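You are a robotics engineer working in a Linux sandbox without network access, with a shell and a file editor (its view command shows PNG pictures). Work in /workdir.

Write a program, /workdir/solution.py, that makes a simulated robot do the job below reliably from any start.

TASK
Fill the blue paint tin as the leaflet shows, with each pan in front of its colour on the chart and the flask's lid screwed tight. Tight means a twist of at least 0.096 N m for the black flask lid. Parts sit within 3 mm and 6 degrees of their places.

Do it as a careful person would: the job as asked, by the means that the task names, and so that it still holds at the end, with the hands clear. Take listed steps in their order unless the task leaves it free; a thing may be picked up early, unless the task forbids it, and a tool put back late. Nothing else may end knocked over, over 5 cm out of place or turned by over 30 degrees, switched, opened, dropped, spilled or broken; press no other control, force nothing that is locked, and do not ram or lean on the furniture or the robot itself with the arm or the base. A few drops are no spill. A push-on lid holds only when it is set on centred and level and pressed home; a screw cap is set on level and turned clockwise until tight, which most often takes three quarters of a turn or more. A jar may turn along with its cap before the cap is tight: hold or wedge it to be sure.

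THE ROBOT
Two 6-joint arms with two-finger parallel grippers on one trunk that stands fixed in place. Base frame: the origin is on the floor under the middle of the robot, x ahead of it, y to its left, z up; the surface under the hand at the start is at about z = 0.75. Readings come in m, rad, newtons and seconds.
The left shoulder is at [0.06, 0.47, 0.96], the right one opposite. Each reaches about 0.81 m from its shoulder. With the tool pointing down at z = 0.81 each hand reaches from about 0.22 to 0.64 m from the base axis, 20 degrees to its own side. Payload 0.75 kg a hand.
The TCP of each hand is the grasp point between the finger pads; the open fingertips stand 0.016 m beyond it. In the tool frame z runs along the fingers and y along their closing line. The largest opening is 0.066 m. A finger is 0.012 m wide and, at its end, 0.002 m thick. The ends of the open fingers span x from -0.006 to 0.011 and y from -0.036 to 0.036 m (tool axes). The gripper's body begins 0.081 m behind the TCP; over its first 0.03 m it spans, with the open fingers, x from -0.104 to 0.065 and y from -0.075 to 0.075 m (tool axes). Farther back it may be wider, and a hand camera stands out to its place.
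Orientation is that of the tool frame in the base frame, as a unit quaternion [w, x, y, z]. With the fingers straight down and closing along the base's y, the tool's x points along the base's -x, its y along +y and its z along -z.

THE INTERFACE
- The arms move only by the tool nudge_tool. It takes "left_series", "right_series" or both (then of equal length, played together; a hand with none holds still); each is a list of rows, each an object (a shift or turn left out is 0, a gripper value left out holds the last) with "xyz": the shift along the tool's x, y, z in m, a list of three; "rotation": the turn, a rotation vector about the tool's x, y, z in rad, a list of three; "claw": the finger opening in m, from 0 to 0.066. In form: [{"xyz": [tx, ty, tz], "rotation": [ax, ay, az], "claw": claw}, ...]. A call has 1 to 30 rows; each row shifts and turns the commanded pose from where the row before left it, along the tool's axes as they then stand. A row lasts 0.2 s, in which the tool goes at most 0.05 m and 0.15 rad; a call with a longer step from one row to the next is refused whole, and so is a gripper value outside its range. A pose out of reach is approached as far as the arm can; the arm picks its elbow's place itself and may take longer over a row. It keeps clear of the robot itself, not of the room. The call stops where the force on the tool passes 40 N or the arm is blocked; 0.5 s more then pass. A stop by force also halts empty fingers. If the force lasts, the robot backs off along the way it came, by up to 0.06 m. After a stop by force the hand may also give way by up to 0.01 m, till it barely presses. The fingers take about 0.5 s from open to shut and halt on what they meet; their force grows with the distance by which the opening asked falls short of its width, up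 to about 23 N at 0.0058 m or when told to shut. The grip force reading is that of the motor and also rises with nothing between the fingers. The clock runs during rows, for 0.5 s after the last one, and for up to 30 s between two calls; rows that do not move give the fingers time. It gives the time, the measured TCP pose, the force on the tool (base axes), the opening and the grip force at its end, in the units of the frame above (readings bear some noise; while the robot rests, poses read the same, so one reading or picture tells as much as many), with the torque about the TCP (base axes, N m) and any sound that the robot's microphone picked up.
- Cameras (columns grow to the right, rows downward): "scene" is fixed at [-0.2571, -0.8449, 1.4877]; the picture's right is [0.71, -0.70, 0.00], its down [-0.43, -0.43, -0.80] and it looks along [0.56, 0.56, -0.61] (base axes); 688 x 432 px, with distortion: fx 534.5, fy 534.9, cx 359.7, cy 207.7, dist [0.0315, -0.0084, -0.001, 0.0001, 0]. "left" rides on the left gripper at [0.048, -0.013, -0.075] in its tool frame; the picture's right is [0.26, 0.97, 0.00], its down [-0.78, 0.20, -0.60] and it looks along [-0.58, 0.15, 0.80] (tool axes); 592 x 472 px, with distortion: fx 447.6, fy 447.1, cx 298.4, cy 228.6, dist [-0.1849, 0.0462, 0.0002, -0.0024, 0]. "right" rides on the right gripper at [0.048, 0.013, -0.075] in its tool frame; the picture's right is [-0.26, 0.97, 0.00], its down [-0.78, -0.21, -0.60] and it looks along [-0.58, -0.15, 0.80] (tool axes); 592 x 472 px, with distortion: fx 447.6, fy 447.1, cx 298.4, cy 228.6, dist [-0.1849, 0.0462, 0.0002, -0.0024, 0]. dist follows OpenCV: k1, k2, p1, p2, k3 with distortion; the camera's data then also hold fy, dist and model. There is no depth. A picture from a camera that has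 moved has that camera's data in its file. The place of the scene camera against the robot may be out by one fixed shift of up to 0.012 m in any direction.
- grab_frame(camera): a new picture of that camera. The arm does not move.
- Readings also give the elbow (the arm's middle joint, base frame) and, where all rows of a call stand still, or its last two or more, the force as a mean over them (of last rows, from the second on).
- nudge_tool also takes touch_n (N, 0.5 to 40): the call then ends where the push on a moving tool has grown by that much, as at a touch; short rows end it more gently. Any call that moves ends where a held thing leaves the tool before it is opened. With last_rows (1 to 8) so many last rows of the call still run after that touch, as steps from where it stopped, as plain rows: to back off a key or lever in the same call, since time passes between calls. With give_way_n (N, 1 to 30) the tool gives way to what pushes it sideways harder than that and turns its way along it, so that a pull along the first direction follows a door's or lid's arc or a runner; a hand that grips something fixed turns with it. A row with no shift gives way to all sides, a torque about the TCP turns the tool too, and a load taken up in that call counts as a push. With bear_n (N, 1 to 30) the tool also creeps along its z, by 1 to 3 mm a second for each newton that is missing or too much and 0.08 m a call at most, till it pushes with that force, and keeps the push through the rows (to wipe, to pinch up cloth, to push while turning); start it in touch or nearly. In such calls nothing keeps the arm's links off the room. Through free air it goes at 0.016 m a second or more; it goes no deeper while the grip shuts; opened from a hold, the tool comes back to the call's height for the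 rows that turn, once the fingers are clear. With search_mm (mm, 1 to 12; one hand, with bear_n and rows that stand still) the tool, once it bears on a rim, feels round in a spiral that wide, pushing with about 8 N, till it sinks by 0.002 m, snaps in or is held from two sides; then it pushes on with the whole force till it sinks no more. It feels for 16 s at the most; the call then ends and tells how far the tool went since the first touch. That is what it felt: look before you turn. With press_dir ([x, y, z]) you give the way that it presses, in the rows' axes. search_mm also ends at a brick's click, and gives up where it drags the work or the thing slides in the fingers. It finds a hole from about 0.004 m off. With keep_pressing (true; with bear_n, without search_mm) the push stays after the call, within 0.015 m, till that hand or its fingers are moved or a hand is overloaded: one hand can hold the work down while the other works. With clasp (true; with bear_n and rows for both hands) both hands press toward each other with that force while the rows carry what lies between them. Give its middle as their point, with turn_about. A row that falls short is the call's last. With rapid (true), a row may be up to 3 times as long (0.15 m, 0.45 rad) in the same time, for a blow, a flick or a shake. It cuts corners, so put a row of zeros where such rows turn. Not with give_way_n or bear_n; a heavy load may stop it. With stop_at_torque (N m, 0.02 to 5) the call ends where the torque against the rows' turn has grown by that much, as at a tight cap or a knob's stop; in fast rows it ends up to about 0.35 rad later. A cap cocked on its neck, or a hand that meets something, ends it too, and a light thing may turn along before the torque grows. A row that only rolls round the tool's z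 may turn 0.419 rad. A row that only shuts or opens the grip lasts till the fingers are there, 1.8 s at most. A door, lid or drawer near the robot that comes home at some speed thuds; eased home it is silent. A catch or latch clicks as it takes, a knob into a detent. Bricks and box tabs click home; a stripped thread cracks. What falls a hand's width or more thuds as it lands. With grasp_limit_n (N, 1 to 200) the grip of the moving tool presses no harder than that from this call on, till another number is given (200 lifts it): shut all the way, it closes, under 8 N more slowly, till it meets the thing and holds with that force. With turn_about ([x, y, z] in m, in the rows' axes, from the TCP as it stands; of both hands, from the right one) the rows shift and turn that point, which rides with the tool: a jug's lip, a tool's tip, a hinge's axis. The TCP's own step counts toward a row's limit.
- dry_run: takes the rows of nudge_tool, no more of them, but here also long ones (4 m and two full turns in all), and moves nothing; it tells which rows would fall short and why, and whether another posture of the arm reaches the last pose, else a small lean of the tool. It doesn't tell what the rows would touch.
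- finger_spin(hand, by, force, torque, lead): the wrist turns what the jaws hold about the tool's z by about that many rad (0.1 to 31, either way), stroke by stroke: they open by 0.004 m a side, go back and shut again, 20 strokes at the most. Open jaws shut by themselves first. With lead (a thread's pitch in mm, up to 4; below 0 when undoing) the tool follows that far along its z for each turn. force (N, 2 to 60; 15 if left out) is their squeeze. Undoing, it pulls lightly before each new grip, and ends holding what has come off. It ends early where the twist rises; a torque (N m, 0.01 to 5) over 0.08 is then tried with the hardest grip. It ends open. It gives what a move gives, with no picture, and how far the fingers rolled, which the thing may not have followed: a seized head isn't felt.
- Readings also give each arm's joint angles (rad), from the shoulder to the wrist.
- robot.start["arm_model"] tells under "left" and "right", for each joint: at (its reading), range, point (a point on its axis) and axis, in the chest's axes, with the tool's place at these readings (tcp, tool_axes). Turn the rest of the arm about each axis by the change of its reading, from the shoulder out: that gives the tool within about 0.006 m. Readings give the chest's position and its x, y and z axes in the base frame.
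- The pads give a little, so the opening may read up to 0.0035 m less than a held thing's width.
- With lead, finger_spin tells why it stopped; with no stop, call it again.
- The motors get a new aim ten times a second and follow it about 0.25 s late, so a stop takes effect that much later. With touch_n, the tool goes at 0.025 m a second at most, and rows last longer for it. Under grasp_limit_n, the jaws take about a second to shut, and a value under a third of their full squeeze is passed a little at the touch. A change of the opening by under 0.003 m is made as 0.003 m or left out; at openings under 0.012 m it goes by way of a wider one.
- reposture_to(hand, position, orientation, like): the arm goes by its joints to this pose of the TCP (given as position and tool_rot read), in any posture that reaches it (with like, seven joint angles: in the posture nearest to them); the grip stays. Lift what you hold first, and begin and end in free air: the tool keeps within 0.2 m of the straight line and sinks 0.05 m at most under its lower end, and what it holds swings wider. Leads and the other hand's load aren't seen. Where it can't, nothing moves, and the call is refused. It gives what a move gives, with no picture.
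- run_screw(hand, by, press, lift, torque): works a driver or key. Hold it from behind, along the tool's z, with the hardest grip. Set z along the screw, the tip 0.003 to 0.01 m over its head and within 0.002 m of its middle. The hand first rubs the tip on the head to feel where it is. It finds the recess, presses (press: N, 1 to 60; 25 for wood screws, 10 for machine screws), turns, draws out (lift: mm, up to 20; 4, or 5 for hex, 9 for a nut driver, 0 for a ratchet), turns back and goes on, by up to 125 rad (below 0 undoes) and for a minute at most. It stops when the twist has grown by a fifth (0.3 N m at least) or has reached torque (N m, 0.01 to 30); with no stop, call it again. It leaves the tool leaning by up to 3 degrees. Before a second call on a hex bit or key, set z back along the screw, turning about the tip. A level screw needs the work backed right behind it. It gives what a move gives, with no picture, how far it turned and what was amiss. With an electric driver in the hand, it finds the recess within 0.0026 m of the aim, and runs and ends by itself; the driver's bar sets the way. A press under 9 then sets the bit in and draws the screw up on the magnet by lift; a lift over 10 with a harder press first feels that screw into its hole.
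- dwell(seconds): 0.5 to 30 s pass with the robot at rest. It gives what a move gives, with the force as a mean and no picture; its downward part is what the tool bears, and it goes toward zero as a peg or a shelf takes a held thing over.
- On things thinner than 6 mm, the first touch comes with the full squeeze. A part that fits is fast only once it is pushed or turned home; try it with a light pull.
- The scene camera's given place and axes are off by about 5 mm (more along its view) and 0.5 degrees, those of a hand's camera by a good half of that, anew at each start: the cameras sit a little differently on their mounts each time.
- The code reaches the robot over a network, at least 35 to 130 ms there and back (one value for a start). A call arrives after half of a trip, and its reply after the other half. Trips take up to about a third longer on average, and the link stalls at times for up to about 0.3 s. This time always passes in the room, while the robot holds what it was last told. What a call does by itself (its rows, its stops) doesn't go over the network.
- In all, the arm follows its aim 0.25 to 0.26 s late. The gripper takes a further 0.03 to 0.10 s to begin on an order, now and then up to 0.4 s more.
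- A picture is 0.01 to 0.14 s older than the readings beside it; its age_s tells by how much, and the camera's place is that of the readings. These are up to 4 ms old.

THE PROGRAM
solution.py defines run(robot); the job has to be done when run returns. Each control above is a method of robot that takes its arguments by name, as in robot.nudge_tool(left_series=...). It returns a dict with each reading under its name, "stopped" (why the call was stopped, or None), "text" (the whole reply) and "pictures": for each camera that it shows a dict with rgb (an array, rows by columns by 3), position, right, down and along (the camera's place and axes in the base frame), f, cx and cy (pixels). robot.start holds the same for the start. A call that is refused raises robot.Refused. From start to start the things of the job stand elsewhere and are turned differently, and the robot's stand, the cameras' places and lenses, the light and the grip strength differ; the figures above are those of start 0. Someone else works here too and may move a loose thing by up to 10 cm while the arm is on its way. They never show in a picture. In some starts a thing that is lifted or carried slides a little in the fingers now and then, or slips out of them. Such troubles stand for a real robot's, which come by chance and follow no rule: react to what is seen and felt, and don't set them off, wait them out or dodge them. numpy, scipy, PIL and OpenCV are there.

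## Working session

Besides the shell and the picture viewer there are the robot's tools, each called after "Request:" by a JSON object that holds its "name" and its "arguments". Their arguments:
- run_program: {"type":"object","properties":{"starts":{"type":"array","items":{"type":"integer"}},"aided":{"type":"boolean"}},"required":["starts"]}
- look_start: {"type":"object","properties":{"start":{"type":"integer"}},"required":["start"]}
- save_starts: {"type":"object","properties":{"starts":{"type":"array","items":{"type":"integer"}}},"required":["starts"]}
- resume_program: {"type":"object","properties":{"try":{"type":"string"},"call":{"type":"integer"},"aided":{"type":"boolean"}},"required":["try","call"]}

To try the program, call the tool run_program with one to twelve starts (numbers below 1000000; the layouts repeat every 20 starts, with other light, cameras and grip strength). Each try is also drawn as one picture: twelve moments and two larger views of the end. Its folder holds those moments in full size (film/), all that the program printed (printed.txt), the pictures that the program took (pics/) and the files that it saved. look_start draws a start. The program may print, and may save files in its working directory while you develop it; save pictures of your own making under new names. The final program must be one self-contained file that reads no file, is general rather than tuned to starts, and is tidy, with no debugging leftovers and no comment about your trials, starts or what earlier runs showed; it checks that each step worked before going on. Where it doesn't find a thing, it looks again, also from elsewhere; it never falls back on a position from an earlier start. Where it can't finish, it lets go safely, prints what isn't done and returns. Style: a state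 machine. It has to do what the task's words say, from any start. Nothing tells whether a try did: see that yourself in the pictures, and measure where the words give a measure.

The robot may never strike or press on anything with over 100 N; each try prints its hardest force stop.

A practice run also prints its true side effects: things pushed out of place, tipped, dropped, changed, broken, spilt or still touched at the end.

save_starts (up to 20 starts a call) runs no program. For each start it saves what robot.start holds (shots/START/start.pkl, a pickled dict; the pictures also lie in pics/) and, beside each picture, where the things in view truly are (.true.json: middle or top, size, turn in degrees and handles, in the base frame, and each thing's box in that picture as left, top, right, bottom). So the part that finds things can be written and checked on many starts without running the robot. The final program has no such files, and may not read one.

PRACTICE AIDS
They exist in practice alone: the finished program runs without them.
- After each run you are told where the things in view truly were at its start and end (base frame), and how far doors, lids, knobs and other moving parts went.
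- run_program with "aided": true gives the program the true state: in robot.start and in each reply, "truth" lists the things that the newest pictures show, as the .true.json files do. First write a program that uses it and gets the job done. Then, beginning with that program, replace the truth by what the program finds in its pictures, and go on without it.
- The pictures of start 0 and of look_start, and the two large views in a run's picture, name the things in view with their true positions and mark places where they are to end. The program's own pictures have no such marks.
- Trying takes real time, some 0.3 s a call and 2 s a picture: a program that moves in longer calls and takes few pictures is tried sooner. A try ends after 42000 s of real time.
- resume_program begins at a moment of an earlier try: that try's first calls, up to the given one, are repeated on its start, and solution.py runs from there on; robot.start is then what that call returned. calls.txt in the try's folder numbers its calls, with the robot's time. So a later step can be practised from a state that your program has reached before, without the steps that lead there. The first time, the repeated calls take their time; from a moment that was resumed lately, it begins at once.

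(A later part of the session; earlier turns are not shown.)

Request:
{"name": "run_program", "arguments": {"starts": [72,73,74,75,76,77,78,79,80,81,82,86]}}

```text
start 72: the program ran to its end; ended at 601 s after 353 calls; force stops 0; side effects: none; picture: runs/043_start72/film.png
truly, at the start (base frame, m): yellow paint pan middle [0.333, -0.225, 0.762], turned -85.0 degrees; orange paint pan middle [0.393, 0.165, 0.762], turned -97.0 degrees; red paint pan middle [0.393, -0.165, 0.762], turned -87.0 degrees; purple paint pan middle [0.333, 0.225, 0.762], turned -90.0 degrees; teal paint pan middle [0.393, 0.225, 0.762], turned -82.0 degrees; green paint pan middle [0.333, 0.165, 0.762], turned -92.0 degrees; brown paint pan middle [0.393, -0.225, 0.762], turned -84.0 degrees; red travel brush middle [0.467, 0.208, 0.77], turned -33.0 degrees; square water flask middle [0.467, -0.175, 0.774], turned -90.0 degrees; black flask lid middle [0.467, -0.245, 0.763], turned -90.0 degrees; blue paint tin middle [0.352, 0.0, 0.769], turned -90.0 degrees; paint parts board middle [0.405, 0.0, 0.761], turned -90.0 degrees; paint tin lid middle [0.456, 0.0, 0.762], turned to 180.0 degrees (shut 0.0, open 180.0); eraser middle [0.6, -0.275, 0.756], turned -65.0 degrees; paint rag middle [0.633, 0.072, 0.759], its own corners [[0.712, 0.128, 0.754], [0.726, 0.044, 0.753], [0.574, -0.023, 0.753], [0.549, 0.141, 0.754]], 80% lying open; watercolour block middle [0.64, -0.115, 0.754], turned -90.0 degrees
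truly, at the end (base frame, m): yellow paint pan middle [0.364, 0.1, 0.779], turned 91.0 degrees; orange paint pan middle [0.365, 0.078, 0.779], turned 91.0 degrees; red paint pan middle [0.365, 0.055, 0.779], turned -89.0 degrees; purple paint pan middle [0.365, 0.032, 0.779], turned -89.0 degrees; blue paint pan middle [0.366, 0.009, 0.779], turned -89.0 degrees; teal paint pan middle [0.366, -0.013, 0.779], turned -90.0 degrees; green paint pan middle [0.366, -0.035, 0.779], turned -89.0 degrees; brown paint pan middle [0.366, -0.058, 0.779], turned -89.0 degrees; red travel brush middle [0.325, 0.029, 0.78], turned -178.0 degrees; square water flask middle [0.352, -0.093, 0.778], turned 0.0 degrees; black flask lid middle [0.352, -0.093, 0.794], turned -121.0 degrees; paint tin leaflet middle [0.4, -0.575, 0.883], turned -92.0 degrees
truly, parts that move: paint tin lid turns from 0 (shut) to 180 (open) degrees: 180 at the start, 180 to 180 on the way, 180 at the end

start 73: the program ran to its end; ended at 573 s after 327 calls; force stops 0; side effects: none; picture: runs/043_start73/film.png
truly, at the start (base frame, m): yellow paint pan middle [0.283, -0.175, 0.762], turned -85.0 degrees; orange paint pan middle [0.343, 0.215, 0.762], turned -97.0 degrees; red paint pan middle [0.343, -0.115, 0.762], turned -87.0 degrees; purple paint pan middle [0.283, 0.275, 0.762], turned -90.0 degrees; blue paint pan middle [0.283, -0.115, 0.762], turned -94.0 degrees; teal paint pan middle [0.361, 0.293, 0.762], turned -126.0 degrees; green paint pan middle [0.283, 0.215, 0.762], turned -92.0 degrees; brown paint pan middle [0.343, -0.175, 0.762], turned -84.0 degrees; red travel brush middle [0.417, 0.258, 0.77], turned -33.0 degrees; square water flask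 middle [0.417, -0.125, 0.774], turned -90.0 degrees; black flask lid middle [0.417, -0.195, 0.763], turned -90.0 degrees; blue paint tin middle [0.302, 0.05, 0.769], turned -90.0 degrees; paint parts board middle [0.355, 0.05, 0.761], turned -90.0 degrees; paint tin lid middle [0.406, 0.05, 0.762], turned to 180.0 degrees (shut 0.0, open 180.0); eraser middle [0.55, -0.225, 0.756], turned -65.0 degrees; paint rag middle [0.583, 0.122, 0.759], its own corners [[0.662, 0.178, 0.754], [0.676, 0.094, 0.753], [0.524, 0.027, 0.753], [0.499, 0.191, 0.754]], 80% lying open
truly, at the end (base frame, m): yellow paint pan middle [0.316, 0.15, 0.779], turned 91.0 degrees; orange paint pan middle [0.316, 0.127, 0.779], turned 91.0 degrees; red paint pan middle [0.317, 0.105, 0.779], turned -90.0 degrees; purple paint pan middle [0.317, 0.083, 0.779], turned -90.0 degrees; blue paint pan middle [0.317, 0.06, 0.779], turned -90.0 degrees; teal paint pan middle [0.317, 0.037, 0.779], turned -90.0 degrees; green paint pan middle [0.318, 0.015, 0.779], turned -89.0 degrees; brown paint pan middle [0.318, -0.008, 0.779], turned -89.0 degrees; red travel brush middle [0.277, 0.079, 0.78], turned -178.0 degrees; square water flask middle [0.303, -0.043, 0.778], turned -90.0 degrees; black flask lid middle [0.303, -0.043, 0.794], turned -121.0 degrees; paint tin leaflet middle [0.409, -0.529, 0.883], turned -86.0 degrees
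truly, parts that move: paint tin lid turns from 0 (shut) to 180 (open) degrees: 180 at the start, 180 to 180 on the way, 180 at the end
Trouble: the purple pan is not where it was

start 74: the program ran to its end; ended at 627 s after 368 calls; force stops 0; side effects: none; picture: runs/043_start74/film.png
truly, at the start (base frame, m): yellow paint pan middle [0.233, -0.125, 0.762], turned -85.0 degrees; orange paint pan middle [0.293, 0.265, 0.762], turned -97.0 degrees; red paint pan middle [0.281, -0.076, 0.762], turned -49.0 degrees; purple paint pan middle [0.233, 0.325, 0.762], turned -90.0 degrees; blue paint pan middle [0.233, -0.065, 0.762], turned -94.0 degrees; teal paint pan middle [0.293, 0.325, 0.762], turned -82.0 degrees; green paint pan middle [0.233, 0.265, 0.762], turned -92.0 degrees; brown paint pan middle [0.297, -0.132, 0.762], turned 166.0 degrees; red travel brush middle [0.367, 0.308, 0.77], turned -33.0 degrees; square water flask middle [0.367, -0.075, 0.774], turned -90.0 degrees; black flask lid middle [0.367, -0.127, 0.763], turned -21.0 degrees; paint tin lid middle [0.356, 0.1, 0.762], turned to 180.0 degrees (shut 0.0, open 180.0); paint parts board middle [0.305, 0.1, 0.761], turned -90.0 degrees; blue paint tin middle [0.252, 0.1, 0.769], turned -90.0 degrees; paint rag middle [0.533, 0.172, 0.759], its own corners [[0.612, 0.228, 0.754], [0.626, 0.144, 0.753], [0.474, 0.077, 0.753], [0.449, 0.241, 0.754]], 80% lying open; eraser middle [0.5, -0.175, 0.756], turned -65.0 degrees
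truly, at the end (base frame, m): yellow paint pan middle [0.266, 0.202, 0.779], turned -90.0 degrees; orange paint pan middle [0.266, 0.179, 0.779], turned 90.0 degrees; red paint pan middle [0.266, 0.157, 0.779], turned -90.0 degrees; purple paint pan middle [0.266, 0.134, 0.779], turned 90.0 degrees; blue paint pan middle [0.266, 0.112, 0.779], turned 90.0 degrees; teal paint pan middle [0.266, 0.089, 0.779], turned -90.0 degrees; green paint pan middle [0.266, 0.066, 0.779], turned 90.0 degrees; brown paint pan middle [0.266, 0.044, 0.779], turned 90.0 degrees; red travel brush middle [0.226, 0.131, 0.78], turned -179.0 degrees; square water flask middle [0.251, 0.009, 0.778], turned -91.0 degrees; black flask lid middle [0.251, 0.009, 0.794], turned -52.0 degrees; paint tin leaflet middle [0.379, -0.472, 0.883], turned -90.0 degrees
truly, parts that move: paint tin lid turns from 0 (shut) to 180 (open) degrees: 180 at the start, 180 to 180 on the way, 180 at the end

start 75: the program ran to its end; ended at 577 s after 357 calls; force stops 0; side effects: none; picture: runs/043_start75/film.png
truly, at the start (base frame, m): yellow paint pan middle [0.233, -0.125, 0.762], turned -85.0 degrees; orange paint pan middle [0.293, 0.265, 0.762], turned -97.0 degrees; red paint pan middle [0.299, -0.059, 0.762], turned 138.0 degrees; purple paint pan middle [0.233, 0.325, 0.762], turned -90.0 degrees; blue paint pan middle [0.246, -0.049, 0.762], turned 102.0 degrees; teal paint pan middle [0.293, 0.325, 0.762], turned -82.0 degrees; green paint pan middle [0.233, 0.265, 0.762], turned -92.0 degrees; brown paint pan middle [0.293, -0.125, 0.762], turned -84.0 degrees; red travel brush middle [0.367, 0.308, 0.77], turned -34.0 degrees; square water flask middle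 [0.367, -0.075, 0.774], turned -90.0 degrees; black flask lid middle [0.367, -0.145, 0.763], turned -90.0 degrees; paint tin lid middle [0.356, 0.1, 0.762], turned to 180.0 degrees (shut 0.0, open 180.0); paint rag middle [0.533, 0.172, 0.759], its own corners [[0.612, 0.228, 0.754], [0.626, 0.144, 0.753], [0.474, 0.077, 0.753], [0.449, 0.241, 0.754]], 80% lying open; eraser middle [0.5, -0.175, 0.756], turned -65.0 degrees; paint parts board middle [0.305, 0.1, 0.761], turned -90.0 degrees; blue paint tin middle [0.252, 0.1, 0.769], turned -90.0 degrees
truly, at the end (base frame, m): yellow paint pan middle [0.267, 0.202, 0.779], turned -90.0 degrees; orange paint pan middle [0.267, 0.18, 0.779], turned 90.0 degrees; red paint pan middle [0.267, 0.157, 0.779], turned 90.0 degrees; purple paint pan middle [0.267, 0.134, 0.779], turned 90.0 degrees; blue paint pan middle [0.267, 0.112, 0.779], turned 90.0 degrees; teal paint pan middle [0.267, 0.089, 0.779], turned -90.0 degrees; green paint pan middle [0.267, 0.067, 0.779], turned -90.0 degrees; brown paint pan middle [0.267, 0.044, 0.779], turned -89.0 degrees; red travel brush middle [0.227, 0.132, 0.78], turned -179.0 degrees; square water flask middle [0.252, 0.009, 0.778], turned -1.0 degrees; black flask lid middle [0.252, 0.009, 0.794], turned -133.0 degrees; paint tin leaflet middle [0.332, -0.451, 0.883], turned -94.0 degrees
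truly, parts that move: paint tin lid turns from 0 (shut) to 180 (open) degrees: 180 at the start, 180 to 180 on the way, 180 at the end
Trouble: the brush does not sit in its place

start 76: the program ran to its end; ended at 608 s after 355 calls; force stops 0; side effects: none; picture: runs/043_start76/film.png
truly, at the start (base frame, m): yellow paint pan middle [0.233, -0.275, 0.762], turned -85.0 degrees; orange paint pan middle [0.293, 0.115, 0.762], turned -97.0 degrees; red paint pan middle [0.293, -0.215, 0.762], turned -87.0 degrees; purple paint pan middle [0.237, 0.182, 0.762], turned 90.0 degrees; blue paint pan middle [0.233, -0.215, 0.762], turned -94.0 degrees; teal paint pan middle [0.293, 0.175, 0.762], turned -82.0 degrees; green paint pan middle [0.233, 0.115, 0.762], turned -92.0 degrees; brown paint pan middle [0.293, -0.275, 0.762], turned -84.0 degrees; red travel brush middle [0.367, 0.158, 0.77], turned -33.0 degrees; square water flask middle [0.367, -0.225, 0.774], turned -90.0 degrees; black flask lid middle [0.367, -0.295, 0.763], turned -90.0 degrees; paint tin lid middle [0.356, -0.05, 0.762], turned to 180.0 degrees (shut 0.0, open 180.0); paint parts board middle [0.305, -0.05, 0.761], turned -90.0 degrees; blue paint tin middle [0.252, -0.05, 0.769], turned -90.0 degrees; paint rag middle [0.533, 0.022, 0.759], its own corners [[0.612, 0.078, 0.754], [0.626, -0.006, 0.753], [0.474, -0.073, 0.753], [0.449, 0.091, 0.754]], 80% lying open; eraser middle [0.5, -0.325, 0.756], turned -65.0 degrees
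truly, at the end (base frame, m): yellow paint pan middle [0.267, 0.053, 0.779], turned 89.0 degrees; orange paint pan middle [0.267, 0.03, 0.779], turned -90.0 degrees; red paint pan middle [0.267, 0.008, 0.779], turned -90.0 degrees; purple paint pan middle [0.267, -0.015, 0.779], turned 90.0 degrees; blue paint pan middle [0.267, -0.038, 0.779], turned 90.0 degrees; teal paint pan middle [0.267, -0.06, 0.779], turned -90.0 degrees; green paint pan middle [0.267, -0.083, 0.779], turned 90.0 degrees; brown paint pan middle [0.267, -0.105, 0.779], turned -90.0 degrees; red travel brush middle [0.227, -0.019, 0.78], turned -179.0 degrees; square water flask middle [0.252, -0.14, 0.778], turned -1.0 degrees; black flask lid middle [0.252, -0.14, 0.794], turned -121.0 degrees; paint tin leaflet middle [0.332, -0.604, 0.883], turned -93.0 degrees; eraser middle [0.5, -0.325, 0.756], turned -65.0 degrees
truly, parts that move: paint tin lid turns from 0 (shut) to 180 (open) degrees: 180 at the start, 180 to 180 on the way, 180 at the end

start 77: the program ran to its end; ended at 585 s after 324 calls; force stops 0; side effects: none; picture: runs/043_start77/film.png
truly, at the start (base frame, m): yellow paint pan middle [0.333, -0.225, 0.762], turned -85.0 degrees; orange paint pan middle [0.393, 0.165, 0.762], turned -97.0 degrees; red paint pan middle [0.378, -0.181, 0.762], turned -31.0 degrees; purple paint pan middle [0.333, 0.225, 0.762], turned -90.0 degrees; blue paint pan middle [0.333, -0.165, 0.762], turned -94.0 degrees; teal paint pan middle [0.393, 0.225, 0.762], turned -82.0 degrees; green paint pan middle [0.317, 0.164, 0.762], turned -161.0 degrees; brown paint pan middle [0.393, -0.225, 0.762], turned -84.0 degrees; red travel brush middle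 [0.467, 0.208, 0.77], turned -32.0 degrees; square water flask middle [0.467, -0.175, 0.774], turned -90.0 degrees; black flask lid middle [0.467, -0.245, 0.763], turned -90.0 degrees; blue paint tin middle [0.352, 0.0, 0.769], turned -90.0 degrees; paint parts board middle [0.405, 0.0, 0.761], turned -90.0 degrees; paint tin lid middle [0.456, 0.0, 0.762], turned to 180.0 degrees (shut 0.0, open 180.0); paint rag middle [0.633, 0.072, 0.759], its own corners [[0.712, 0.128, 0.754], [0.726, 0.044, 0.753], [0.574, -0.023, 0.753], [0.549, 0.141, 0.754]], 80% lying open; eraser middle [0.6, -0.275, 0.756], turned -65.0 degrees
truly, at the end (base frame, m): yellow paint pan middle [0.366, 0.101, 0.779], turned 90.0 degrees; orange paint pan middle [0.366, 0.078, 0.779], turned -89.0 degrees; red paint pan middle [0.366, 0.055, 0.779], turned -89.0 degrees; purple paint pan middle [0.367, 0.033, 0.779], turned -89.0 degrees; blue paint pan middle [0.367, 0.01, 0.779], turned -90.0 degrees; teal paint pan middle [0.367, -0.012, 0.779], turned -89.0 degrees; green paint pan middle [0.368, -0.035, 0.779], turned 91.0 degrees; brown paint pan middle [0.368, -0.058, 0.779], turned -89.0 degrees; red travel brush middle [0.327, 0.031, 0.78], turned -178.0 degrees; square water flask middle [0.353, -0.093, 0.778], turned -90.0 degrees; black flask lid middle [0.353, -0.093, 0.794], turned -120.0 degrees; paint tin leaflet middle [0.464, -0.561, 0.883], turned -92.0 degrees
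truly, parts that move: paint tin lid turns from 0 (shut) to 180 (open) degrees: 180 at the start, 180 to 180 on the way, 180 at the end

start 78: the program ran to its end; ended at 520 s after 315 calls; force stops 0; side effects: none; picture: runs/043_start78/film.png
truly, at the start (base frame, m): yellow paint pan middle [0.333, -0.075, 0.762], turned -85.0 degrees; orange paint pan middle [0.411, 0.298, 0.762], turned -105.0 degrees; red paint pan middle [0.393, -0.015, 0.762], turned -87.0 degrees; purple paint pan middle [0.333, 0.375, 0.762], turned -90.0 degrees; blue paint pan middle [0.333, -0.015, 0.762], turned -94.0 degrees; teal paint pan middle [0.406, 0.392, 0.762], turned 13.0 degrees; green paint pan middle [0.333, 0.315, 0.762], turned -92.0 degrees; brown paint pan middle [0.393, -0.075, 0.762], turned -84.0 degrees; red travel brush middle [0.467, 0.358, 0.77], turned -34.0 degrees; square water flask middle [0.468, -0.044, 0.774], turned -148.0 degrees; black flask lid middle [0.47, -0.113, 0.763], turned 6.0 degrees; blue paint tin middle [0.352, 0.15, 0.769], turned -90.0 degrees; paint parts board middle [0.405, 0.15, 0.761], turned -90.0 degrees; paint tin lid middle [0.456, 0.15, 0.762], turned to 180.0 degrees (shut 0.0, open 180.0); eraser middle [0.6, -0.125, 0.756], turned -65.0 degrees; watercolour block middle [0.64, 0.035, 0.754], turned -90.0 degrees
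truly, at the end (base frame, m): yellow paint pan middle [0.366, 0.251, 0.779], turned -90.0 degrees; orange paint pan middle [0.366, 0.229, 0.779], turned 90.0 degrees; red paint pan middle [0.366, 0.206, 0.779], turned -90.0 degrees; purple paint pan middle [0.366, 0.183, 0.779], turned -90.0 degrees; blue paint pan middle [0.366, 0.161, 0.779], turned -90.0 degrees; teal paint pan middle [0.366, 0.138, 0.779], turned 90.0 degrees; green paint pan middle [0.366, 0.116, 0.779], turned 90.0 degrees; brown paint pan middle [0.366, 0.093, 0.779], turned 90.0 degrees; red travel brush middle [0.326, 0.181, 0.78], turned -179.0 degrees; square water flask middle [0.351, 0.058, 0.778], turned -91.0 degrees; black flask lid middle [0.351, 0.058, 0.794], turned 96.0 degrees; paint tin leaflet middle [0.424, -0.438, 0.883], turned -93.0 degrees; blue paint tin middle [0.351, 0.151, 0.769], turned -90.0 degrees
truly, parts that move: paint tin lid turns from 0 (shut) to 180 (open) degrees: 180 at the start, 180 to 180 on the way, 180 at the end

start 79: the program ran to its end; ended at 648 s after 390 calls; force stops 0; side effects: none; picture: runs/043_start79/film.png
truly, at the start (base frame, m): yellow paint pan middle [0.233, -0.275, 0.762], turned -85.0 degrees; orange paint pan middle [0.293, 0.115, 0.762], turned -97.0 degrees; red paint pan middle [0.293, -0.215, 0.762], turned -87.0 degrees; purple paint pan middle [0.233, 0.175, 0.762], turned -90.0 degrees; blue paint pan middle [0.233, -0.215, 0.762], turned -94.0 degrees; teal paint pan middle [0.293, 0.175, 0.762], turned -82.0 degrees; green paint pan middle [0.233, 0.115, 0.762], turned -92.0 degrees; brown paint pan middle [0.293, -0.275, 0.762], turned -84.0 degrees; red travel brush middle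 [0.367, 0.158, 0.77], turned -32.0 degrees; square water flask middle [0.365, -0.242, 0.774], turned -118.0 degrees; black flask lid middle [0.364, -0.31, 0.763], turned 137.0 degrees; paint tin lid middle [0.356, -0.05, 0.762], turned to 180.0 degrees (shut 0.0, open 180.0); paint parts board middle [0.305, -0.05, 0.761], turned -90.0 degrees; blue paint tin middle [0.252, -0.05, 0.769], turned -90.0 degrees; paint rag middle [0.533, 0.022, 0.759], its own corners [[0.612, 0.078, 0.754], [0.626, -0.006, 0.753], [0.474, -0.073, 0.753], [0.449, 0.091, 0.754]], 80% lying open; eraser middle [0.5, -0.325, 0.756], turned -65.0 degrees
truly, at the end (base frame, m): yellow paint pan middle [0.267, 0.052, 0.779], turned 90.0 degrees; orange paint pan middle [0.267, 0.029, 0.779], turned -90.0 degrees; red paint pan middle [0.267, 0.006, 0.779], turned -90.0 degrees; purple paint pan middle [0.267, -0.016, 0.779], turned -90.0 degrees; blue paint pan middle [0.267, -0.039, 0.779], turned 90.0 degrees; teal paint pan middle [0.267, -0.061, 0.779], turned -89.0 degrees; green paint pan middle [0.268, -0.084, 0.779], turned 90.0 degrees; brown paint pan middle [0.268, -0.106, 0.779], turned -89.0 degrees; red travel brush middle [0.227, -0.017, 0.78], turned -178.0 degrees; square water flask middle [0.253, -0.141, 0.778], turned -1.0 degrees; black flask lid middle [0.253, -0.141, 0.794], turned 107.0 degrees; paint tin leaflet middle [0.301, -0.608, 0.883], turned -89.0 degrees; eraser middle [0.5, -0.325, 0.756], turned -65.0 degrees
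truly, parts that move: paint tin lid turns from 0 (shut) to 180 (open) degrees: 180 at the start, 180 to 180 on the way, 180 at the end

start 80: the program ran to its end; ended at 545 s after 315 calls; force stops 0; side effects: none; picture: runs/043_start80/film.png
truly, at the start (base frame, m): yellow paint pan middle [0.34, -0.23, 0.762], turned -65.0 degrees; orange paint pan middle [0.393, 0.165, 0.762], turned -97.0 degrees; red paint pan middle [0.393, -0.165, 0.762], turned -87.0 degrees; purple paint pan middle [0.333, 0.225, 0.762], turned -90.0 degrees; blue paint pan middle [0.333, -0.165, 0.762], turned -94.0 degrees; teal paint pan middle [0.393, 0.225, 0.762], turned -82.0 degrees; green paint pan middle [0.333, 0.165, 0.762], turned -92.0 degrees; brown paint pan middle [0.393, -0.225, 0.762], turned -84.0 degrees; red travel brush middle [0.467, 0.208, 0.77], turned -33.0 degrees; square water flask middle [0.467, -0.175, 0.774], turned -90.0 degrees; black flask lid middle [0.448, -0.236, 0.763], turned -95.0 degrees; blue paint tin middle [0.352, 0.0, 0.769], turned -90.0 degrees; paint parts board middle [0.405, 0.0, 0.761], turned -90.0 degrees; paint tin lid middle [0.456, 0.0, 0.762], turned to 180.0 degrees (shut 0.0, open 180.0); eraser middle [0.6, -0.275, 0.756], turned -65.0 degrees; watercolour block middle [0.64, -0.115, 0.754], turned -90.0 degrees
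truly, at the end (base frame, m): yellow paint pan middle [0.366, 0.1, 0.779], turned 90.0 degrees; orange paint pan middle [0.366, 0.078, 0.779], turned 90.0 degrees; red paint pan middle [0.366, 0.055, 0.779], turned -90.0 degrees; purple paint pan middle [0.366, 0.032, 0.779], turned -90.0 degrees; blue paint pan middle [0.366, 0.01, 0.779], turned -90.0 degrees; teal paint pan middle [0.366, -0.012, 0.779], turned -90.0 degrees; green paint pan middle [0.366, -0.036, 0.779], turned -90.0 degrees; brown paint pan middle [0.366, -0.058, 0.779], turned -90.0 degrees; red travel brush middle [0.326, 0.031, 0.78], turned -179.0 degrees; square water flask middle [0.351, -0.093, 0.778], turned 89.0 degrees; black flask lid middle [0.351, -0.093, 0.794], turned -127.0 degrees; paint tin leaflet middle [0.406, -0.578, 0.883], turned -92.0 degrees
truly, parts that move: paint tin lid turns from 0 (shut) to 180 (open) degrees: 180 at the start, 180 to 180 on the way, 180 at the end

start 81: the program ran to its end; ended at 876 s after 497 calls; force stops 0; side effects: none; picture: runs/043_start81/film.png
truly, at the start (base frame, m): yellow paint pan middle [0.233, -0.275, 0.762], turned -85.0 degrees; orange paint pan middle [0.293, 0.115, 0.762], turned -97.0 degrees; red paint pan middle [0.293, -0.215, 0.762], turned -87.0 degrees; purple paint pan middle [0.233, 0.175, 0.762], turned -90.0 degrees; blue paint pan middle [0.233, -0.215, 0.762], turned -94.0 degrees; teal paint pan middle [0.312, 0.188, 0.762], turned -56.0 degrees; green paint pan middle [0.233, 0.115, 0.762], turned -92.0 degrees; brown paint pan middle [0.293, -0.275, 0.762], turned -84.0 degrees; red travel brush middle [0.367, 0.158, 0.77], turned -34.0 degrees; square water flask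 middle [0.367, -0.225, 0.774], turned -90.0 degrees; black flask lid middle [0.385, -0.292, 0.763], turned -76.0 degrees; paint tin lid middle [0.356, -0.05, 0.762], turned to 180.0 degrees (shut 0.0, open 180.0); paint parts board middle [0.305, -0.05, 0.761], turned -90.0 degrees; blue paint tin middle [0.252, -0.05, 0.769], turned -90.0 degrees; paint rag middle [0.533, 0.022, 0.759], its own corners [[0.612, 0.078, 0.754], [0.626, -0.006, 0.753], [0.474, -0.073, 0.753], [0.449, 0.091, 0.754]], 80% lying open; eraser middle [0.5, -0.325, 0.756], turned -65.0 degrees
truly, at the end (base frame, m): yellow paint pan middle [0.267, 0.052, 0.779], turned -90.0 degrees; orange paint pan middle [0.267, 0.03, 0.779], turned -90.0 degrees; red paint pan middle [0.267, 0.007, 0.779], turned -90.0 degrees; purple paint pan middle [0.267, -0.016, 0.779], turned 90.0 degrees; blue paint pan middle [0.267, -0.038, 0.779], turned 90.0 degrees; teal paint pan middle [0.267, -0.061, 0.779], turned -90.0 degrees; green paint pan middle [0.267, -0.083, 0.779], turned 90.0 degrees; brown paint pan middle [0.267, -0.106, 0.779], turned -90.0 degrees; red travel brush middle [0.227, -0.018, 0.78], turned -179.0 degrees; square water flask middle [0.252, -0.14, 0.778], turned -91.0 degrees; black flask lid middle [0.252, -0.14, 0.794], turned -107.0 degrees; paint tin leaflet middle [0.324, -0.606, 0.883], turned -98.0 degrees; eraser middle [0.5, -0.325, 0.756], turned -65.0 degrees
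truly, parts that move: paint tin lid turns from 0 (shut) to 180 (open) degrees: 180 at the start, 180 to 180 on the way, 180 at the end
Trouble: the flask lid is not seen square in the fingers
Trouble: the flask lid is not where it was put
Trouble: the flask lid is not where it was
The flask lid was not found.
Not done: the flask lid.

start 82: the program ran to its end; ended at 559 s after 292 calls; force stops 0; side effects: none; picture: runs/043_start82/film.png
truly, at the start (base frame, m): yellow paint pan middle [0.383, -0.175, 0.762], turned -85.0 degrees; orange paint pan middle [0.443, 0.215, 0.762], turned -97.0 degrees; red paint pan middle [0.443, -0.115, 0.762], turned -87.0 degrees; purple paint pan middle [0.383, 0.275, 0.762], turned -90.0 degrees; blue paint pan middle [0.383, -0.115, 0.762], turned -94.0 degrees; teal paint pan middle [0.443, 0.275, 0.762], turned -82.0 degrees; green paint pan middle [0.368, 0.197, 0.762], turned 58.0 degrees; brown paint pan middle [0.443, -0.175, 0.762], turned -84.0 degrees; red travel brush middle [0.517, 0.258, 0.77], turned -32.0 degrees; square water flask middle [0.517, -0.125, 0.774], turned -90.0 degrees; black flask lid middle [0.517, -0.195, 0.763], turned -90.0 degrees; blue paint tin middle [0.402, 0.05, 0.769], turned -90.0 degrees; paint parts board middle [0.455, 0.05, 0.761], turned -90.0 degrees; paint tin lid middle [0.506, 0.05, 0.762], turned to 180.0 degrees (shut 0.0, open 180.0); eraser middle [0.65, -0.225, 0.756], turned -65.0 degrees; paint rag middle [0.683, 0.122, 0.759], its own corners [[0.762, 0.178, 0.754], [0.776, 0.094, 0.753], [0.624, 0.027, 0.753], [0.599, 0.191, 0.754]], 80% lying open
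truly, at the end (base frame, m): yellow paint pan middle [0.414, 0.149, 0.779], turned -90.0 degrees; orange paint pan middle [0.414, 0.126, 0.779], turned 90.0 degrees; red paint pan middle [0.414, 0.104, 0.779], turned -90.0 degrees; purple paint pan middle [0.415, 0.082, 0.779], turned -90.0 degrees; blue paint pan middle [0.414, 0.058, 0.779], turned -90.0 degrees; teal paint pan middle [0.415, 0.036, 0.779], turned -90.0 degrees; green paint pan middle [0.415, 0.013, 0.779], turned -90.0 degrees; brown paint pan middle [0.415, -0.009, 0.779], turned -90.0 degrees; red travel brush middle [0.374, 0.08, 0.78], turned -177.0 degrees; square water flask middle [0.517, -0.125, 0.774], turned -90.0 degrees; black flask lid middle [0.517, -0.195, 0.763], turned -90.0 degrees; paint tin leaflet middle [0.473, -0.512, 0.883], turned -93.0 degrees
truly, parts that move: paint tin lid turns from 0 (shut) to 180 (open) degrees: 180 at the start, 180 to 180 on the way, 180 at the end
The flask was not found.
Not done: the flask.
Not done: the flask lid.

start 86: the program ran to its end; ended at 561 s after 333 calls; force stops 0; side effects: none; picture: runs/043_start86/film.png
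truly, at the start (base frame, m): yellow paint pan middle [0.233, -0.075, 0.762], turned -85.0 degrees; orange paint pan middle [0.293, 0.315, 0.762], turned -97.0 degrees; red paint pan middle [0.309, -0.008, 0.762], turned 20.0 degrees; purple paint pan middle [0.252, 0.359, 0.762], turned -176.0 degrees; blue paint pan middle [0.233, -0.015, 0.762], turned -94.0 degrees; teal paint pan middle [0.293, 0.375, 0.762], turned -82.0 degrees; green paint pan middle [0.233, 0.315, 0.762], turned -92.0 degrees; brown paint pan middle [0.308, -0.093, 0.762], turned 153.0 degrees; red travel brush middle [0.367, 0.358, 0.77], turned -34.0 degrees; square water flask middle [0.367, -0.025, 0.774], turned -90.0 degrees; black flask lid middle [0.367, -0.095, 0.763], turned -90.0 degrees; eraser middle [0.5, -0.125, 0.756], turned -65.0 degrees; paint tin lid middle [0.356, 0.15, 0.762], turned to 180.0 degrees (shut 0.0, open 180.0); paint parts board middle [0.305, 0.15, 0.761], turned -90.0 degrees; watercolour block middle [0.54, 0.035, 0.754], turned -90.0 degrees; blue paint tin middle [0.252, 0.15, 0.769], turned -90.0 degrees
truly, at the end (base frame, m): yellow paint pan middle [0.266, 0.253, 0.779], turned -90.0 degrees; orange paint pan middle [0.266, 0.23, 0.779], turned 90.0 degrees; red paint pan middle [0.266, 0.208, 0.779], turned -90.0 degrees; purple paint pan middle [0.266, 0.185, 0.779], turned 90.0 degrees; blue paint pan middle [0.266, 0.162, 0.779], turned 90.0 degrees; teal paint pan middle [0.266, 0.139, 0.779], turned -90.0 degrees; green paint pan middle [0.266, 0.117, 0.779], turned -90.0 degrees; brown paint pan middle [0.266, 0.095, 0.779], turned 90.0 degrees; red travel brush middle [0.226, 0.183, 0.78], turned -179.0 degrees; square water flask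 middle [0.251, 0.06, 0.778], turned -1.0 degrees; black flask lid middle [0.251, 0.06, 0.794], turned -121.0 degrees; paint tin leaflet middle [0.354, -0.415, 0.883], turned -82.0 degrees; blue paint tin middle [0.251, 0.152, 0.769], turned -90.0 degrees; paint tin lid middle [0.355, 0.152, 0.762], turned to 180.0 degrees (shut 0.0, open 180.0); paint parts board middle [0.305, 0.15, 0.761], turned -90.0 degrees; creature sketch middle [0.584, -0.473, 0.835], its own corners [[0.501, -0.354, 0.797], [0.501, -0.592, 0.796], [0.667, -0.592, 0.874], [0.667, -0.354, 0.874]], 93% lying open
truly, parts that move: paint tin lid turns from 0 (shut) to 180 (open) degrees: 180 at the start, 180 to 180 on the way, 180 at the end
```

```bash
cd /workdir; ls runs/043_start81 runs/043_start81/pics | head -30; ls runs/043_start81/pics | wc -l; ls runs/043_start82/pics | wc -l; cat sheet.py; cat src/vis.py
```

```text
runs/043_start81:
calls.txt
film
film.png
pics
printed.txt
solution.py

runs/043_start81/pics:
000_left.json
000_left.png
000_right.json
000_right.png
000_scene.json
000_scene.png
007_left.json
007_left.png
009_left.json
009_left.png
012_left.json
012_left.png
014_left.json
014_left.png
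019_right.json
019_right.png
022_right.json
022_right.png
025_right.json
025_right.png
027_right.json
272
194
import sys, glob, cv2, numpy as np
d, a, b = sys.argv[1], int(sys.argv[2]), int(sys.argv[3])
fs = sorted(glob.glob(f'{d}/pics/*.png'))[a:b]
tiles=[]
for f in fs:
    im=cv2.resize(cv2.imread(f),(296,236)); cv2.putText(im,f.split("/")[-1][:-4],(5,16),0,0.5,(0,255,255),1); tiles.append(im)
while len(tiles)%6: tiles.append(np.zeros_like(tiles[0]))
cv2.imwrite(sys.argv[4],np.vstack([np.hstack(tiles[i:i+6]) for i in range(0,len(tiles),6)]))


# Poses, pictures, and the fitting of outlines to them

MM = 1e-3
LIGHT, CHROMA, WARM, COOL, VIVID, PALE = range(6)


def pose(p, R=np.eye(3)):
    T = np.eye(4)
    T[:3, :3], T[:3, 3] = R, p
    return T


def flat(x, y, z, yaw=0.0):
    """A level pose, its place given in mm."""
    return pose(np.array([x, y, z]) * MM, exp(yaw * EZ))


def inverse(T):
    return pose(-T[:3, :3].T @ T[:3, 3], T[:3, :3].T)


def apply(T, X):
    return np.asarray(X) @ T[:3, :3].T + T[:3, 3]


def step(d):
    return pose(d[:3], exp(d[3:]))


def unstep(T):
    return np.r_[T[:3, 3], log(T[:3, :3])]


def difference(A, B):
    """Shift and turn, in the outer axes, that take B to A."""
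    return np.r_[A[:3, 3] - B[:3, 3], log(A[:3, :3] @ B[:3, :3].T)]


def shifted(T, d):
    return pose(T[:3, 3] + d[:3], exp(d[3:]) @ T[:3, :3] if len(d) > 3 else T[:3, :3])


def heading(T):
    return np.arctan2(T[1, 0], T[0, 0])


def level(T):
    return pose(T[:3, 3], exp(heading(T) * EZ))


def raised(T, mm):
    return shifted(T, EZ * mm * MM)


def turned(T, point, yaw):
    """The pose turned about the upright through the point."""
    return pose(point, exp(yaw * EZ)) @ pose(-point) @ T


def cross_matrix(v):
    return np.cross(np.eye(3), v)


def lever(p):
    """Takes a small shift and turn about the origin to the same motion about the point p."""
    return np.block([[np.eye(3), -cross_matrix(p)], [np.zeros((3, 3)), np.eye(3)]])


def sample(image, uv):
    uv = np.asarray(uv, np.float32)
    rows = uv.reshape(len(uv), -1, 2)
    out = cv2.remap(image, rows[..., 0], rows[..., 1], cv2.INTER_LINEAR, borderMode=cv2.BORDER_REPLICATE)
    return out.reshape(uv.shape[:-1] + image.shape[2:])


class View:
    """One picture, with the camera's pose T and the channels in which edges are sought."""

    def __init__(self, picture):
        self.focal = np.array([picture["f"], picture.get("fy", picture["f"])], float)
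        self.centre = np.array([picture["cx"], picture["cy"]], float)
        self.dist = np.array(picture.get("dist", np.zeros(5)), float)
        u, _, v = np.linalg.svd(np.stack([picture["right"], picture["down"], picture["along"]], 1))
        self.T = pose(picture["position"], u @ v)
        rgb = cv2.GaussianBlur(np.asarray(picture["rgb"], np.float32), (0, 0), 0.7)
        high, low = rgb.max(2), rgb.min(2)
        plain = (high - low < 0.3 * high) & (high >= np.percentile(high, 60))
        white = np.percentile(rgb[plain] if plain.sum() > 500 else rgb.reshape(-1, 3), 80, axis=0)
        self.rgb = (rgb / np.maximum(white, 1)).astype(np.float32)
        self.hsv = cv2.cvtColor(self.rgb, cv2.COLOR_RGB2HSV)
        high, low = self.rgb.max(2), self.rgb.min(2)
        self.size = np.array(high.shape[::-1])
        red, blue = self.rgb[..., 0], self.rgb[..., 2]
        cool = cv2.GaussianBlur(np.clip(4 * (blue - red) / (blue + red + 0.05), -0.2, 0.5), (0, 0), 1.0)
        self.channels = np.stack([self.rgb.mean(2), high - low, red - blue, cool, (high - low) / (high + 0.05), low])
        self.masked = np.zeros(high.shape, bool)

    def pixel(self, Y):
        """Pixels of points given in the camera's axes."""
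        z = np.maximum(Y[..., 2], 1e-3)
        x, y = np.clip(Y[..., 0] / z, -1.3, 1.3), np.clip(Y[..., 1] / z, -1.3, 1.3)
        k1, k2, p1, p2, k3 = self.dist
        r2 = x * x + y * y
        g = 1 + r2 * (k1 + r2 * (k2 + r2 * k3))
        bent = [x * g + 2 * p1 * x * y + p2 * (r2 + 2 * x * x), y * g + p1 * (r2 + 2 * y * y) + 2 * p2 * x * y]
        return np.stack(bent, -1) * self.focal + self.centre

    def project(self, X):
        return self.pixel(apply(inverse(self.T), X))

    def on_plane(self, uv, z):
        """Where the rays through these pixels meet the level plane at z."""
        K = np.array([[self.focal[0], 0, self.centre[0]], [0, self.focal[1], self.centre[1]], [0, 0, 1]])
        plain = cv2.undistortPointsIter(np.asarray(uv, float).reshape(-1, 1, 2), K, self.dist, None, None,
                                        (cv2.TERM_CRITERIA_COUNT, 15, 0)).reshape(-1, 2)
        rays = np.c_[plain, np.ones(len(plain))] @ self.T[:3, :3].T
        return self.T[:3, 3] + rays * ((z - self.T[2, 3]) / np.minimum(rays[:, 2], -1e-3))[:, None]

    def inside(self, uv, margin=3):
        return np.all((uv >= margin) & (uv <= self.size - 1 - margin), -1)

    def clear(self, uv):
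        i = np.clip(np.round(uv).astype(int), 0, self.size - 1)
        return self.inside(uv) & ~self.masked[i[..., 1], i[..., 0]]

    def tinted(self, hues, vivid=0.22):
        hue, saturation, value = np.moveaxis(self.hsv, 2, 0)
        return ((hue - hues[0]) % 360 < hues[1] - hues[0]) & (saturation > vivid) & (value > 0.12) & ~self.masked

    def cover(self, Y, grow=2):
        """Leaves out the pixels behind the hull of these points (camera's axes)."""
        mask = np.zeros(self.masked.shape, np.uint8)
        hull = cv2.convexHull(np.round(self.pixel(Y)).astype(np.int32))
        cv2.fillConvexPoly(mask, hull, 1)
        cv2.polylines(mask, [hull], True, 1, 2 * grow)
        self.masked = self.masked | (mask > 0)

    def patches(self, mask, z):
        """Middle, heading, length, width and filled share of each patch, laid on the level plane at z."""
        mask = cv2.morphologyEx(mask.astype(np.uint8), cv2.MORPH_OPEN, np.ones((3, 3), np.uint8))
        found = []
        for contour in cv2.findContours(mask, cv2.RETR_LIST, cv2.CHAIN_APPROX_NONE)[0]:
            if len(contour) < 20:
                continue
            points = (self.on_plane(contour[:, 0], z)[:, :2] / MM).astype(np.float32)
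            middle, (a, b), angle = cv2.minAreaRect(points)
            found.append((np.array(middle), np.radians(angle + 90 * (b > a)), max(a, b), min(a, b),
                          cv2.contourArea(points) / max(a * b, 1e-6)))
        return found

    def spots(self, image, levels, z, lengths, widths):
        """Middle and heading of the compact patches of this size that stand out at any of the levels."""
        soft = cv2.GaussianBlur(image, (0, 0), 1.5)
        plain = (self.hsv[..., 1] < 0.45) & ~self.masked
        found = []
        for least in levels:
            found += [(-fill, tuple(middle), yaw) for middle, yaw, length, width, fill
                      in self.patches((soft > least) & plain, z)
                      if lengths[0] < length < lengths[1] and widths[0] < width < widths[1] and fill > 0.55]
        kept = []
        for _, middle, yaw in sorted(found):
            if all(np.linalg.norm(np.subtract(middle, other)) > 5 for other, _ in kept):
                kept.append((middle, yaw))
        return kept[:10]


def edge(a, b, high, channel, spacing=2.5, trim=1.0):
    """Rows [point, tangent, side on which the channel is higher, channel] along an edge given in mm."""
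    a, b = np.array(a, float), np.array(b, float)
    length = np.linalg.norm(b - a)
    t = (b - a) / length
    s = np.linspace(trim, length - trim, max(2, int(length / spacing)))
    return np.array([np.r_[(a + t * d) * MM, t, high, channel] for d in s])


def frame(x, y, z, hx, hy, inward, channel, **options):
    """The four edges of a level rectangle; inward is 1 if the channel is higher inside it."""
    rows = []
    for s in (-1, 1):
        rows.append(edge((x + s * hx, y - hy, z), (x + s * hx, y + hy, z), -s * inward * EX, channel, **options))
        rows.append(edge((x - hx, y + s * hy, z), (x + hx, y + s * hy, z), -s * inward * EY, channel, **options))
    return np.vstack(rows)


def ring(radius, z, inward, channel, count=40):
    a = np.arange(count) * 2 * np.pi / count
    out = np.c_[np.cos(a), np.sin(a), 0 * a]
    return np.c_[(out * radius + z * EZ) * MM, np.cross(EZ, out), -inward * out, np.full(count, channel)]


def box_outline(eye, half, top, radius, channel):
    """The silhouette of an upright square box with rounded edges; the channel is higher inside it."""
    core, rows = half - radius, []
    for k in range(4):
        out, along = core * exp(k * np.pi / 2 * EZ)[:, :2].T
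        seen, next_seen = (eye @ side > core ** 2 * MM for side in (out, along))
        low, high = out + radius * EZ, out + (top - radius) * EZ
        middle = low if seen else high
        for a, b in [(middle - along, middle + along), (low + along, high + along)][:1 + (seen != next_seen)]:
            n = np.cross(b - a, eye / MM - a)
            n *= np.sign(n @ (a - top / 2 * EZ)) / np.linalg.norm(n)
            rows.append(edge(a + radius * n, b + radius * n, -n, channel, 2))
    return np.vstack(rows)


def block(x, y, z0, z1, hx, hy):
    return np.array([[x - hx, y - hy, z0], [x + hx, y + hy, z1]]) * MM


def corners(box):
    return np.array([[box[i, 0], box[j, 1], box[k, 2]] for i in (0, 1) for j in (0, 1) for k in (0, 1)])


def distance(X, box):
    """The least distance from the points to the box."""
    return np.linalg.norm(np.maximum(np.maximum(box[0] - X, X - box[1]), 0), axis=1).min()


def hidden(X, eye, blocks):
    """Which points lie behind one of the blocks, seen from the eye."""
    d = eye - X
    d = d / np.linalg.norm(d, axis=1)[:, None] + 1e-12
    t = (np.asarray(blocks)[None] - (X + d * 0.4 * MM)[:, None, None]) / d[:, None, None]
    near, far = t.min(2).max(2), t.max(2).min(2)
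    return np.any(far > np.maximum(near, 0), 1)


def outline(view, C, edges):
    """Pixels and picture normals (toward the higher side) of edges, C taking them to camera axes."""
    uv = view.pixel(apply(C, edges[:, :3]))
    t = view.pixel(apply(C, edges[:, :3] + edges[:, 3:6] * MM)) - uv
    side = view.pixel(apply(C, edges[:, :3] + edges[:, 6:9] * MM)) - uv
    n = np.c_[-t[:, 1], t[:, 0]] / (np.linalg.norm(t, axis=1)[:, None] + 1e-9)
    return uv, n * np.sign(np.sum(n * side, 1))[:, None]


def seek(view, uv, n, channel, reach):
    """Distance along each normal to the best rising edge, and that edge's strength."""
    s = np.arange(-reach - 2, reach + 3)
    t = np.c_[-n[:, 1], n[:, 0]]
    grid = uv[:, None, None] + s[None, :, None, None] * n[:, None, None] \
        + np.array([-2, 0, 2])[None, None, :, None] * t[:, None, None]
    profile = np.zeros(grid.shape[:2])
    for c in np.unique(channel):
        profile[channel == c] = sample(view.channels[int(c)], grid[channel == c]).mean(2)
    rise = profile[:, 2:] - profile[:, :-2]
    mid = rise[:, 1:-1]
    peak = view.clear(grid[:, 2:-2, 1]) & (mid >= rise[:, :-2]) & (mid >= rise[:, 2:]) & (mid > 0)
    worth = np.where(peak, np.sqrt(np.clip(mid, 0, 0.25)) * np.exp(-0.6 * (s[2:-2] / reach) ** 2), 0)
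    k = worth.argmax(1)
    i = np.arange(len(k))
    a, b, c = rise[i, k], rise[i, k + 1], rise[i, k + 2]
    offset = s[2:-2][k] + 0.5 * (a - c) / np.minimum(a - 2 * b + c, -1e-9)
    return np.where(peak[i, k], offset, 0), np.where(peak[i, k], b, 0)


def matched(view, T, edges):
    """The share of these edges, of a thing at T, that the picture shows."""
    offset, strength = seek(view, *outline(view, inverse(view.T) @ T, edges), edges[:, 9], 2)
    return np.mean((np.abs(offset) < 1.2) & (strength > 0.018))


def best_shift(view, uv, n, channel, reach, rank):
    """The shift of the whole outline, in pixels, that puts most of it on edges; with a rank, a next best one."""
    s = np.arange(-reach, reach + 1, 2)
    shifts = np.stack(np.meshgrid(s, s), -1).reshape(-1, 2)
    score = np.zeros(len(shifts))
    for c in np.unique(channel):
        soft = cv2.GaussianBlur(view.channels[int(c)], (0, 0), 2.0)
        at = np.round(uv[channel == c]).astype(int)[:, None] + shifts[None]
        i = np.clip(at, 0, view.size - 1)
        slope = sum(cv2.Sobel(soft, cv2.CV_32F, 1 - k, k)[i[..., 1], i[..., 0]] * n[channel == c, k, None]
                    for k in (0, 1))
        score += (np.tanh(slope / 0.12) * view.clear(at)).sum(0)
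    score *= np.exp(-0.1 * np.sum(shifts ** 2, 1) / reach ** 2)
    for _ in range(rank):
        score[np.linalg.norm(shifts - shifts[score.argmax()], axis=1) < 9] = -np.inf
    return shifts[score.argmax()]


Fit = namedtuple("Fit", "C covariance share count")
NUDGES = [step(d * 1e-5) for d in np.eye(6)]


def align(view, C, model, spread, reaches=(10, 6, 4, 3, 2), search=0, rank=0):
    """Fits the pose C (model to camera) of a model to the picture's edges.

    model gives the edges seen from an eye. spread is the covariance of the first guess in the
    model's axes, or its six deviations. share is the part of the outline in view that was matched.
    """
    prior = C
    weight = np.linalg.inv(spread if np.ndim(spread) == 2 else np.diag(np.square(spread)))
    for reach in ((0,) if search else ()) + tuple(reaches):
        edges = model(inverse(C)[:3, 3])
        edges = edges[view.clear(view.pixel(apply(C, edges[:, :3])))]
        if len(edges) < 8:
            return Fit(prior, np.linalg.inv(weight), 0.0, 0)
        uv, n = outline(view, C, edges)
        if reach:
            offset, strength = seek(view, uv, n, edges[:, 9], reach)
        else:
            offset, strength = n @ best_shift(view, uv, n, edges[:, 9], search, rank), np.ones(len(uv))
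        goal = np.sum(uv * n, 1) + offset
        trust = np.clip((strength - 0.012) / 0.06, 0, 1)
        for _ in range(3):
            now, *nudged = (np.sum(view.pixel(apply(T, edges[:, :3])) * n, 1) for T in [C] + [C @ N for N in NUDGES])
            J = (np.array(nudged) - now).T / 1e-5
            r = goal - now
            scale = max(0.5, 0.25 * reach, np.median(np.abs(r[trust >= trust.mean()]))) if reach else 20
            w = trust / (1 + (r / scale) ** 2) ** 2 / min(scale, 2) ** 2 / 2
            H = J.T @ (J * w[:, None]) + weight
            C = C @ step(np.linalg.solve(H, J.T @ (w * r) - weight @ unstep(inverse(prior) @ C)))
    count = int(np.sum((np.abs(r) < np.where(edges[:, 9] == COOL, 2.2, 1.2)) & (trust > 0.1)))
    return Fit(C, np.linalg.inv(H), count / len(edges), count)
```

View /workdir/runs/043_start81/film.png

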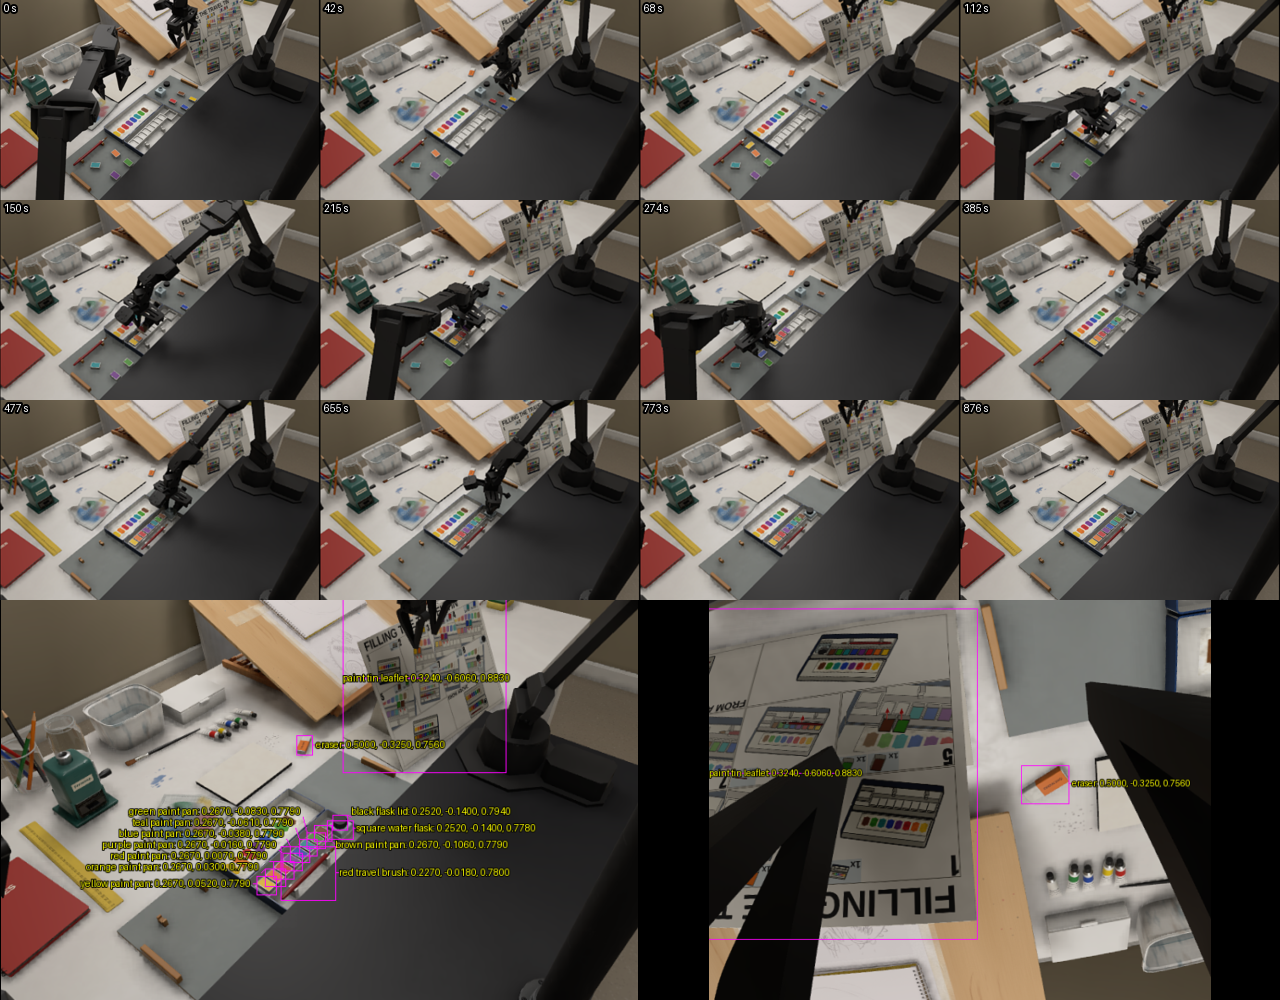

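```bash
cd /workdir && python3 sheet.py runs/043_start81 86 116 v/s81.png; python3 sheet.py runs/043_start82 3 15 v/s82a.png; python3 sheet.py runs/043_start82 67 97 v/s82b.png
```

```text
(no output)
```

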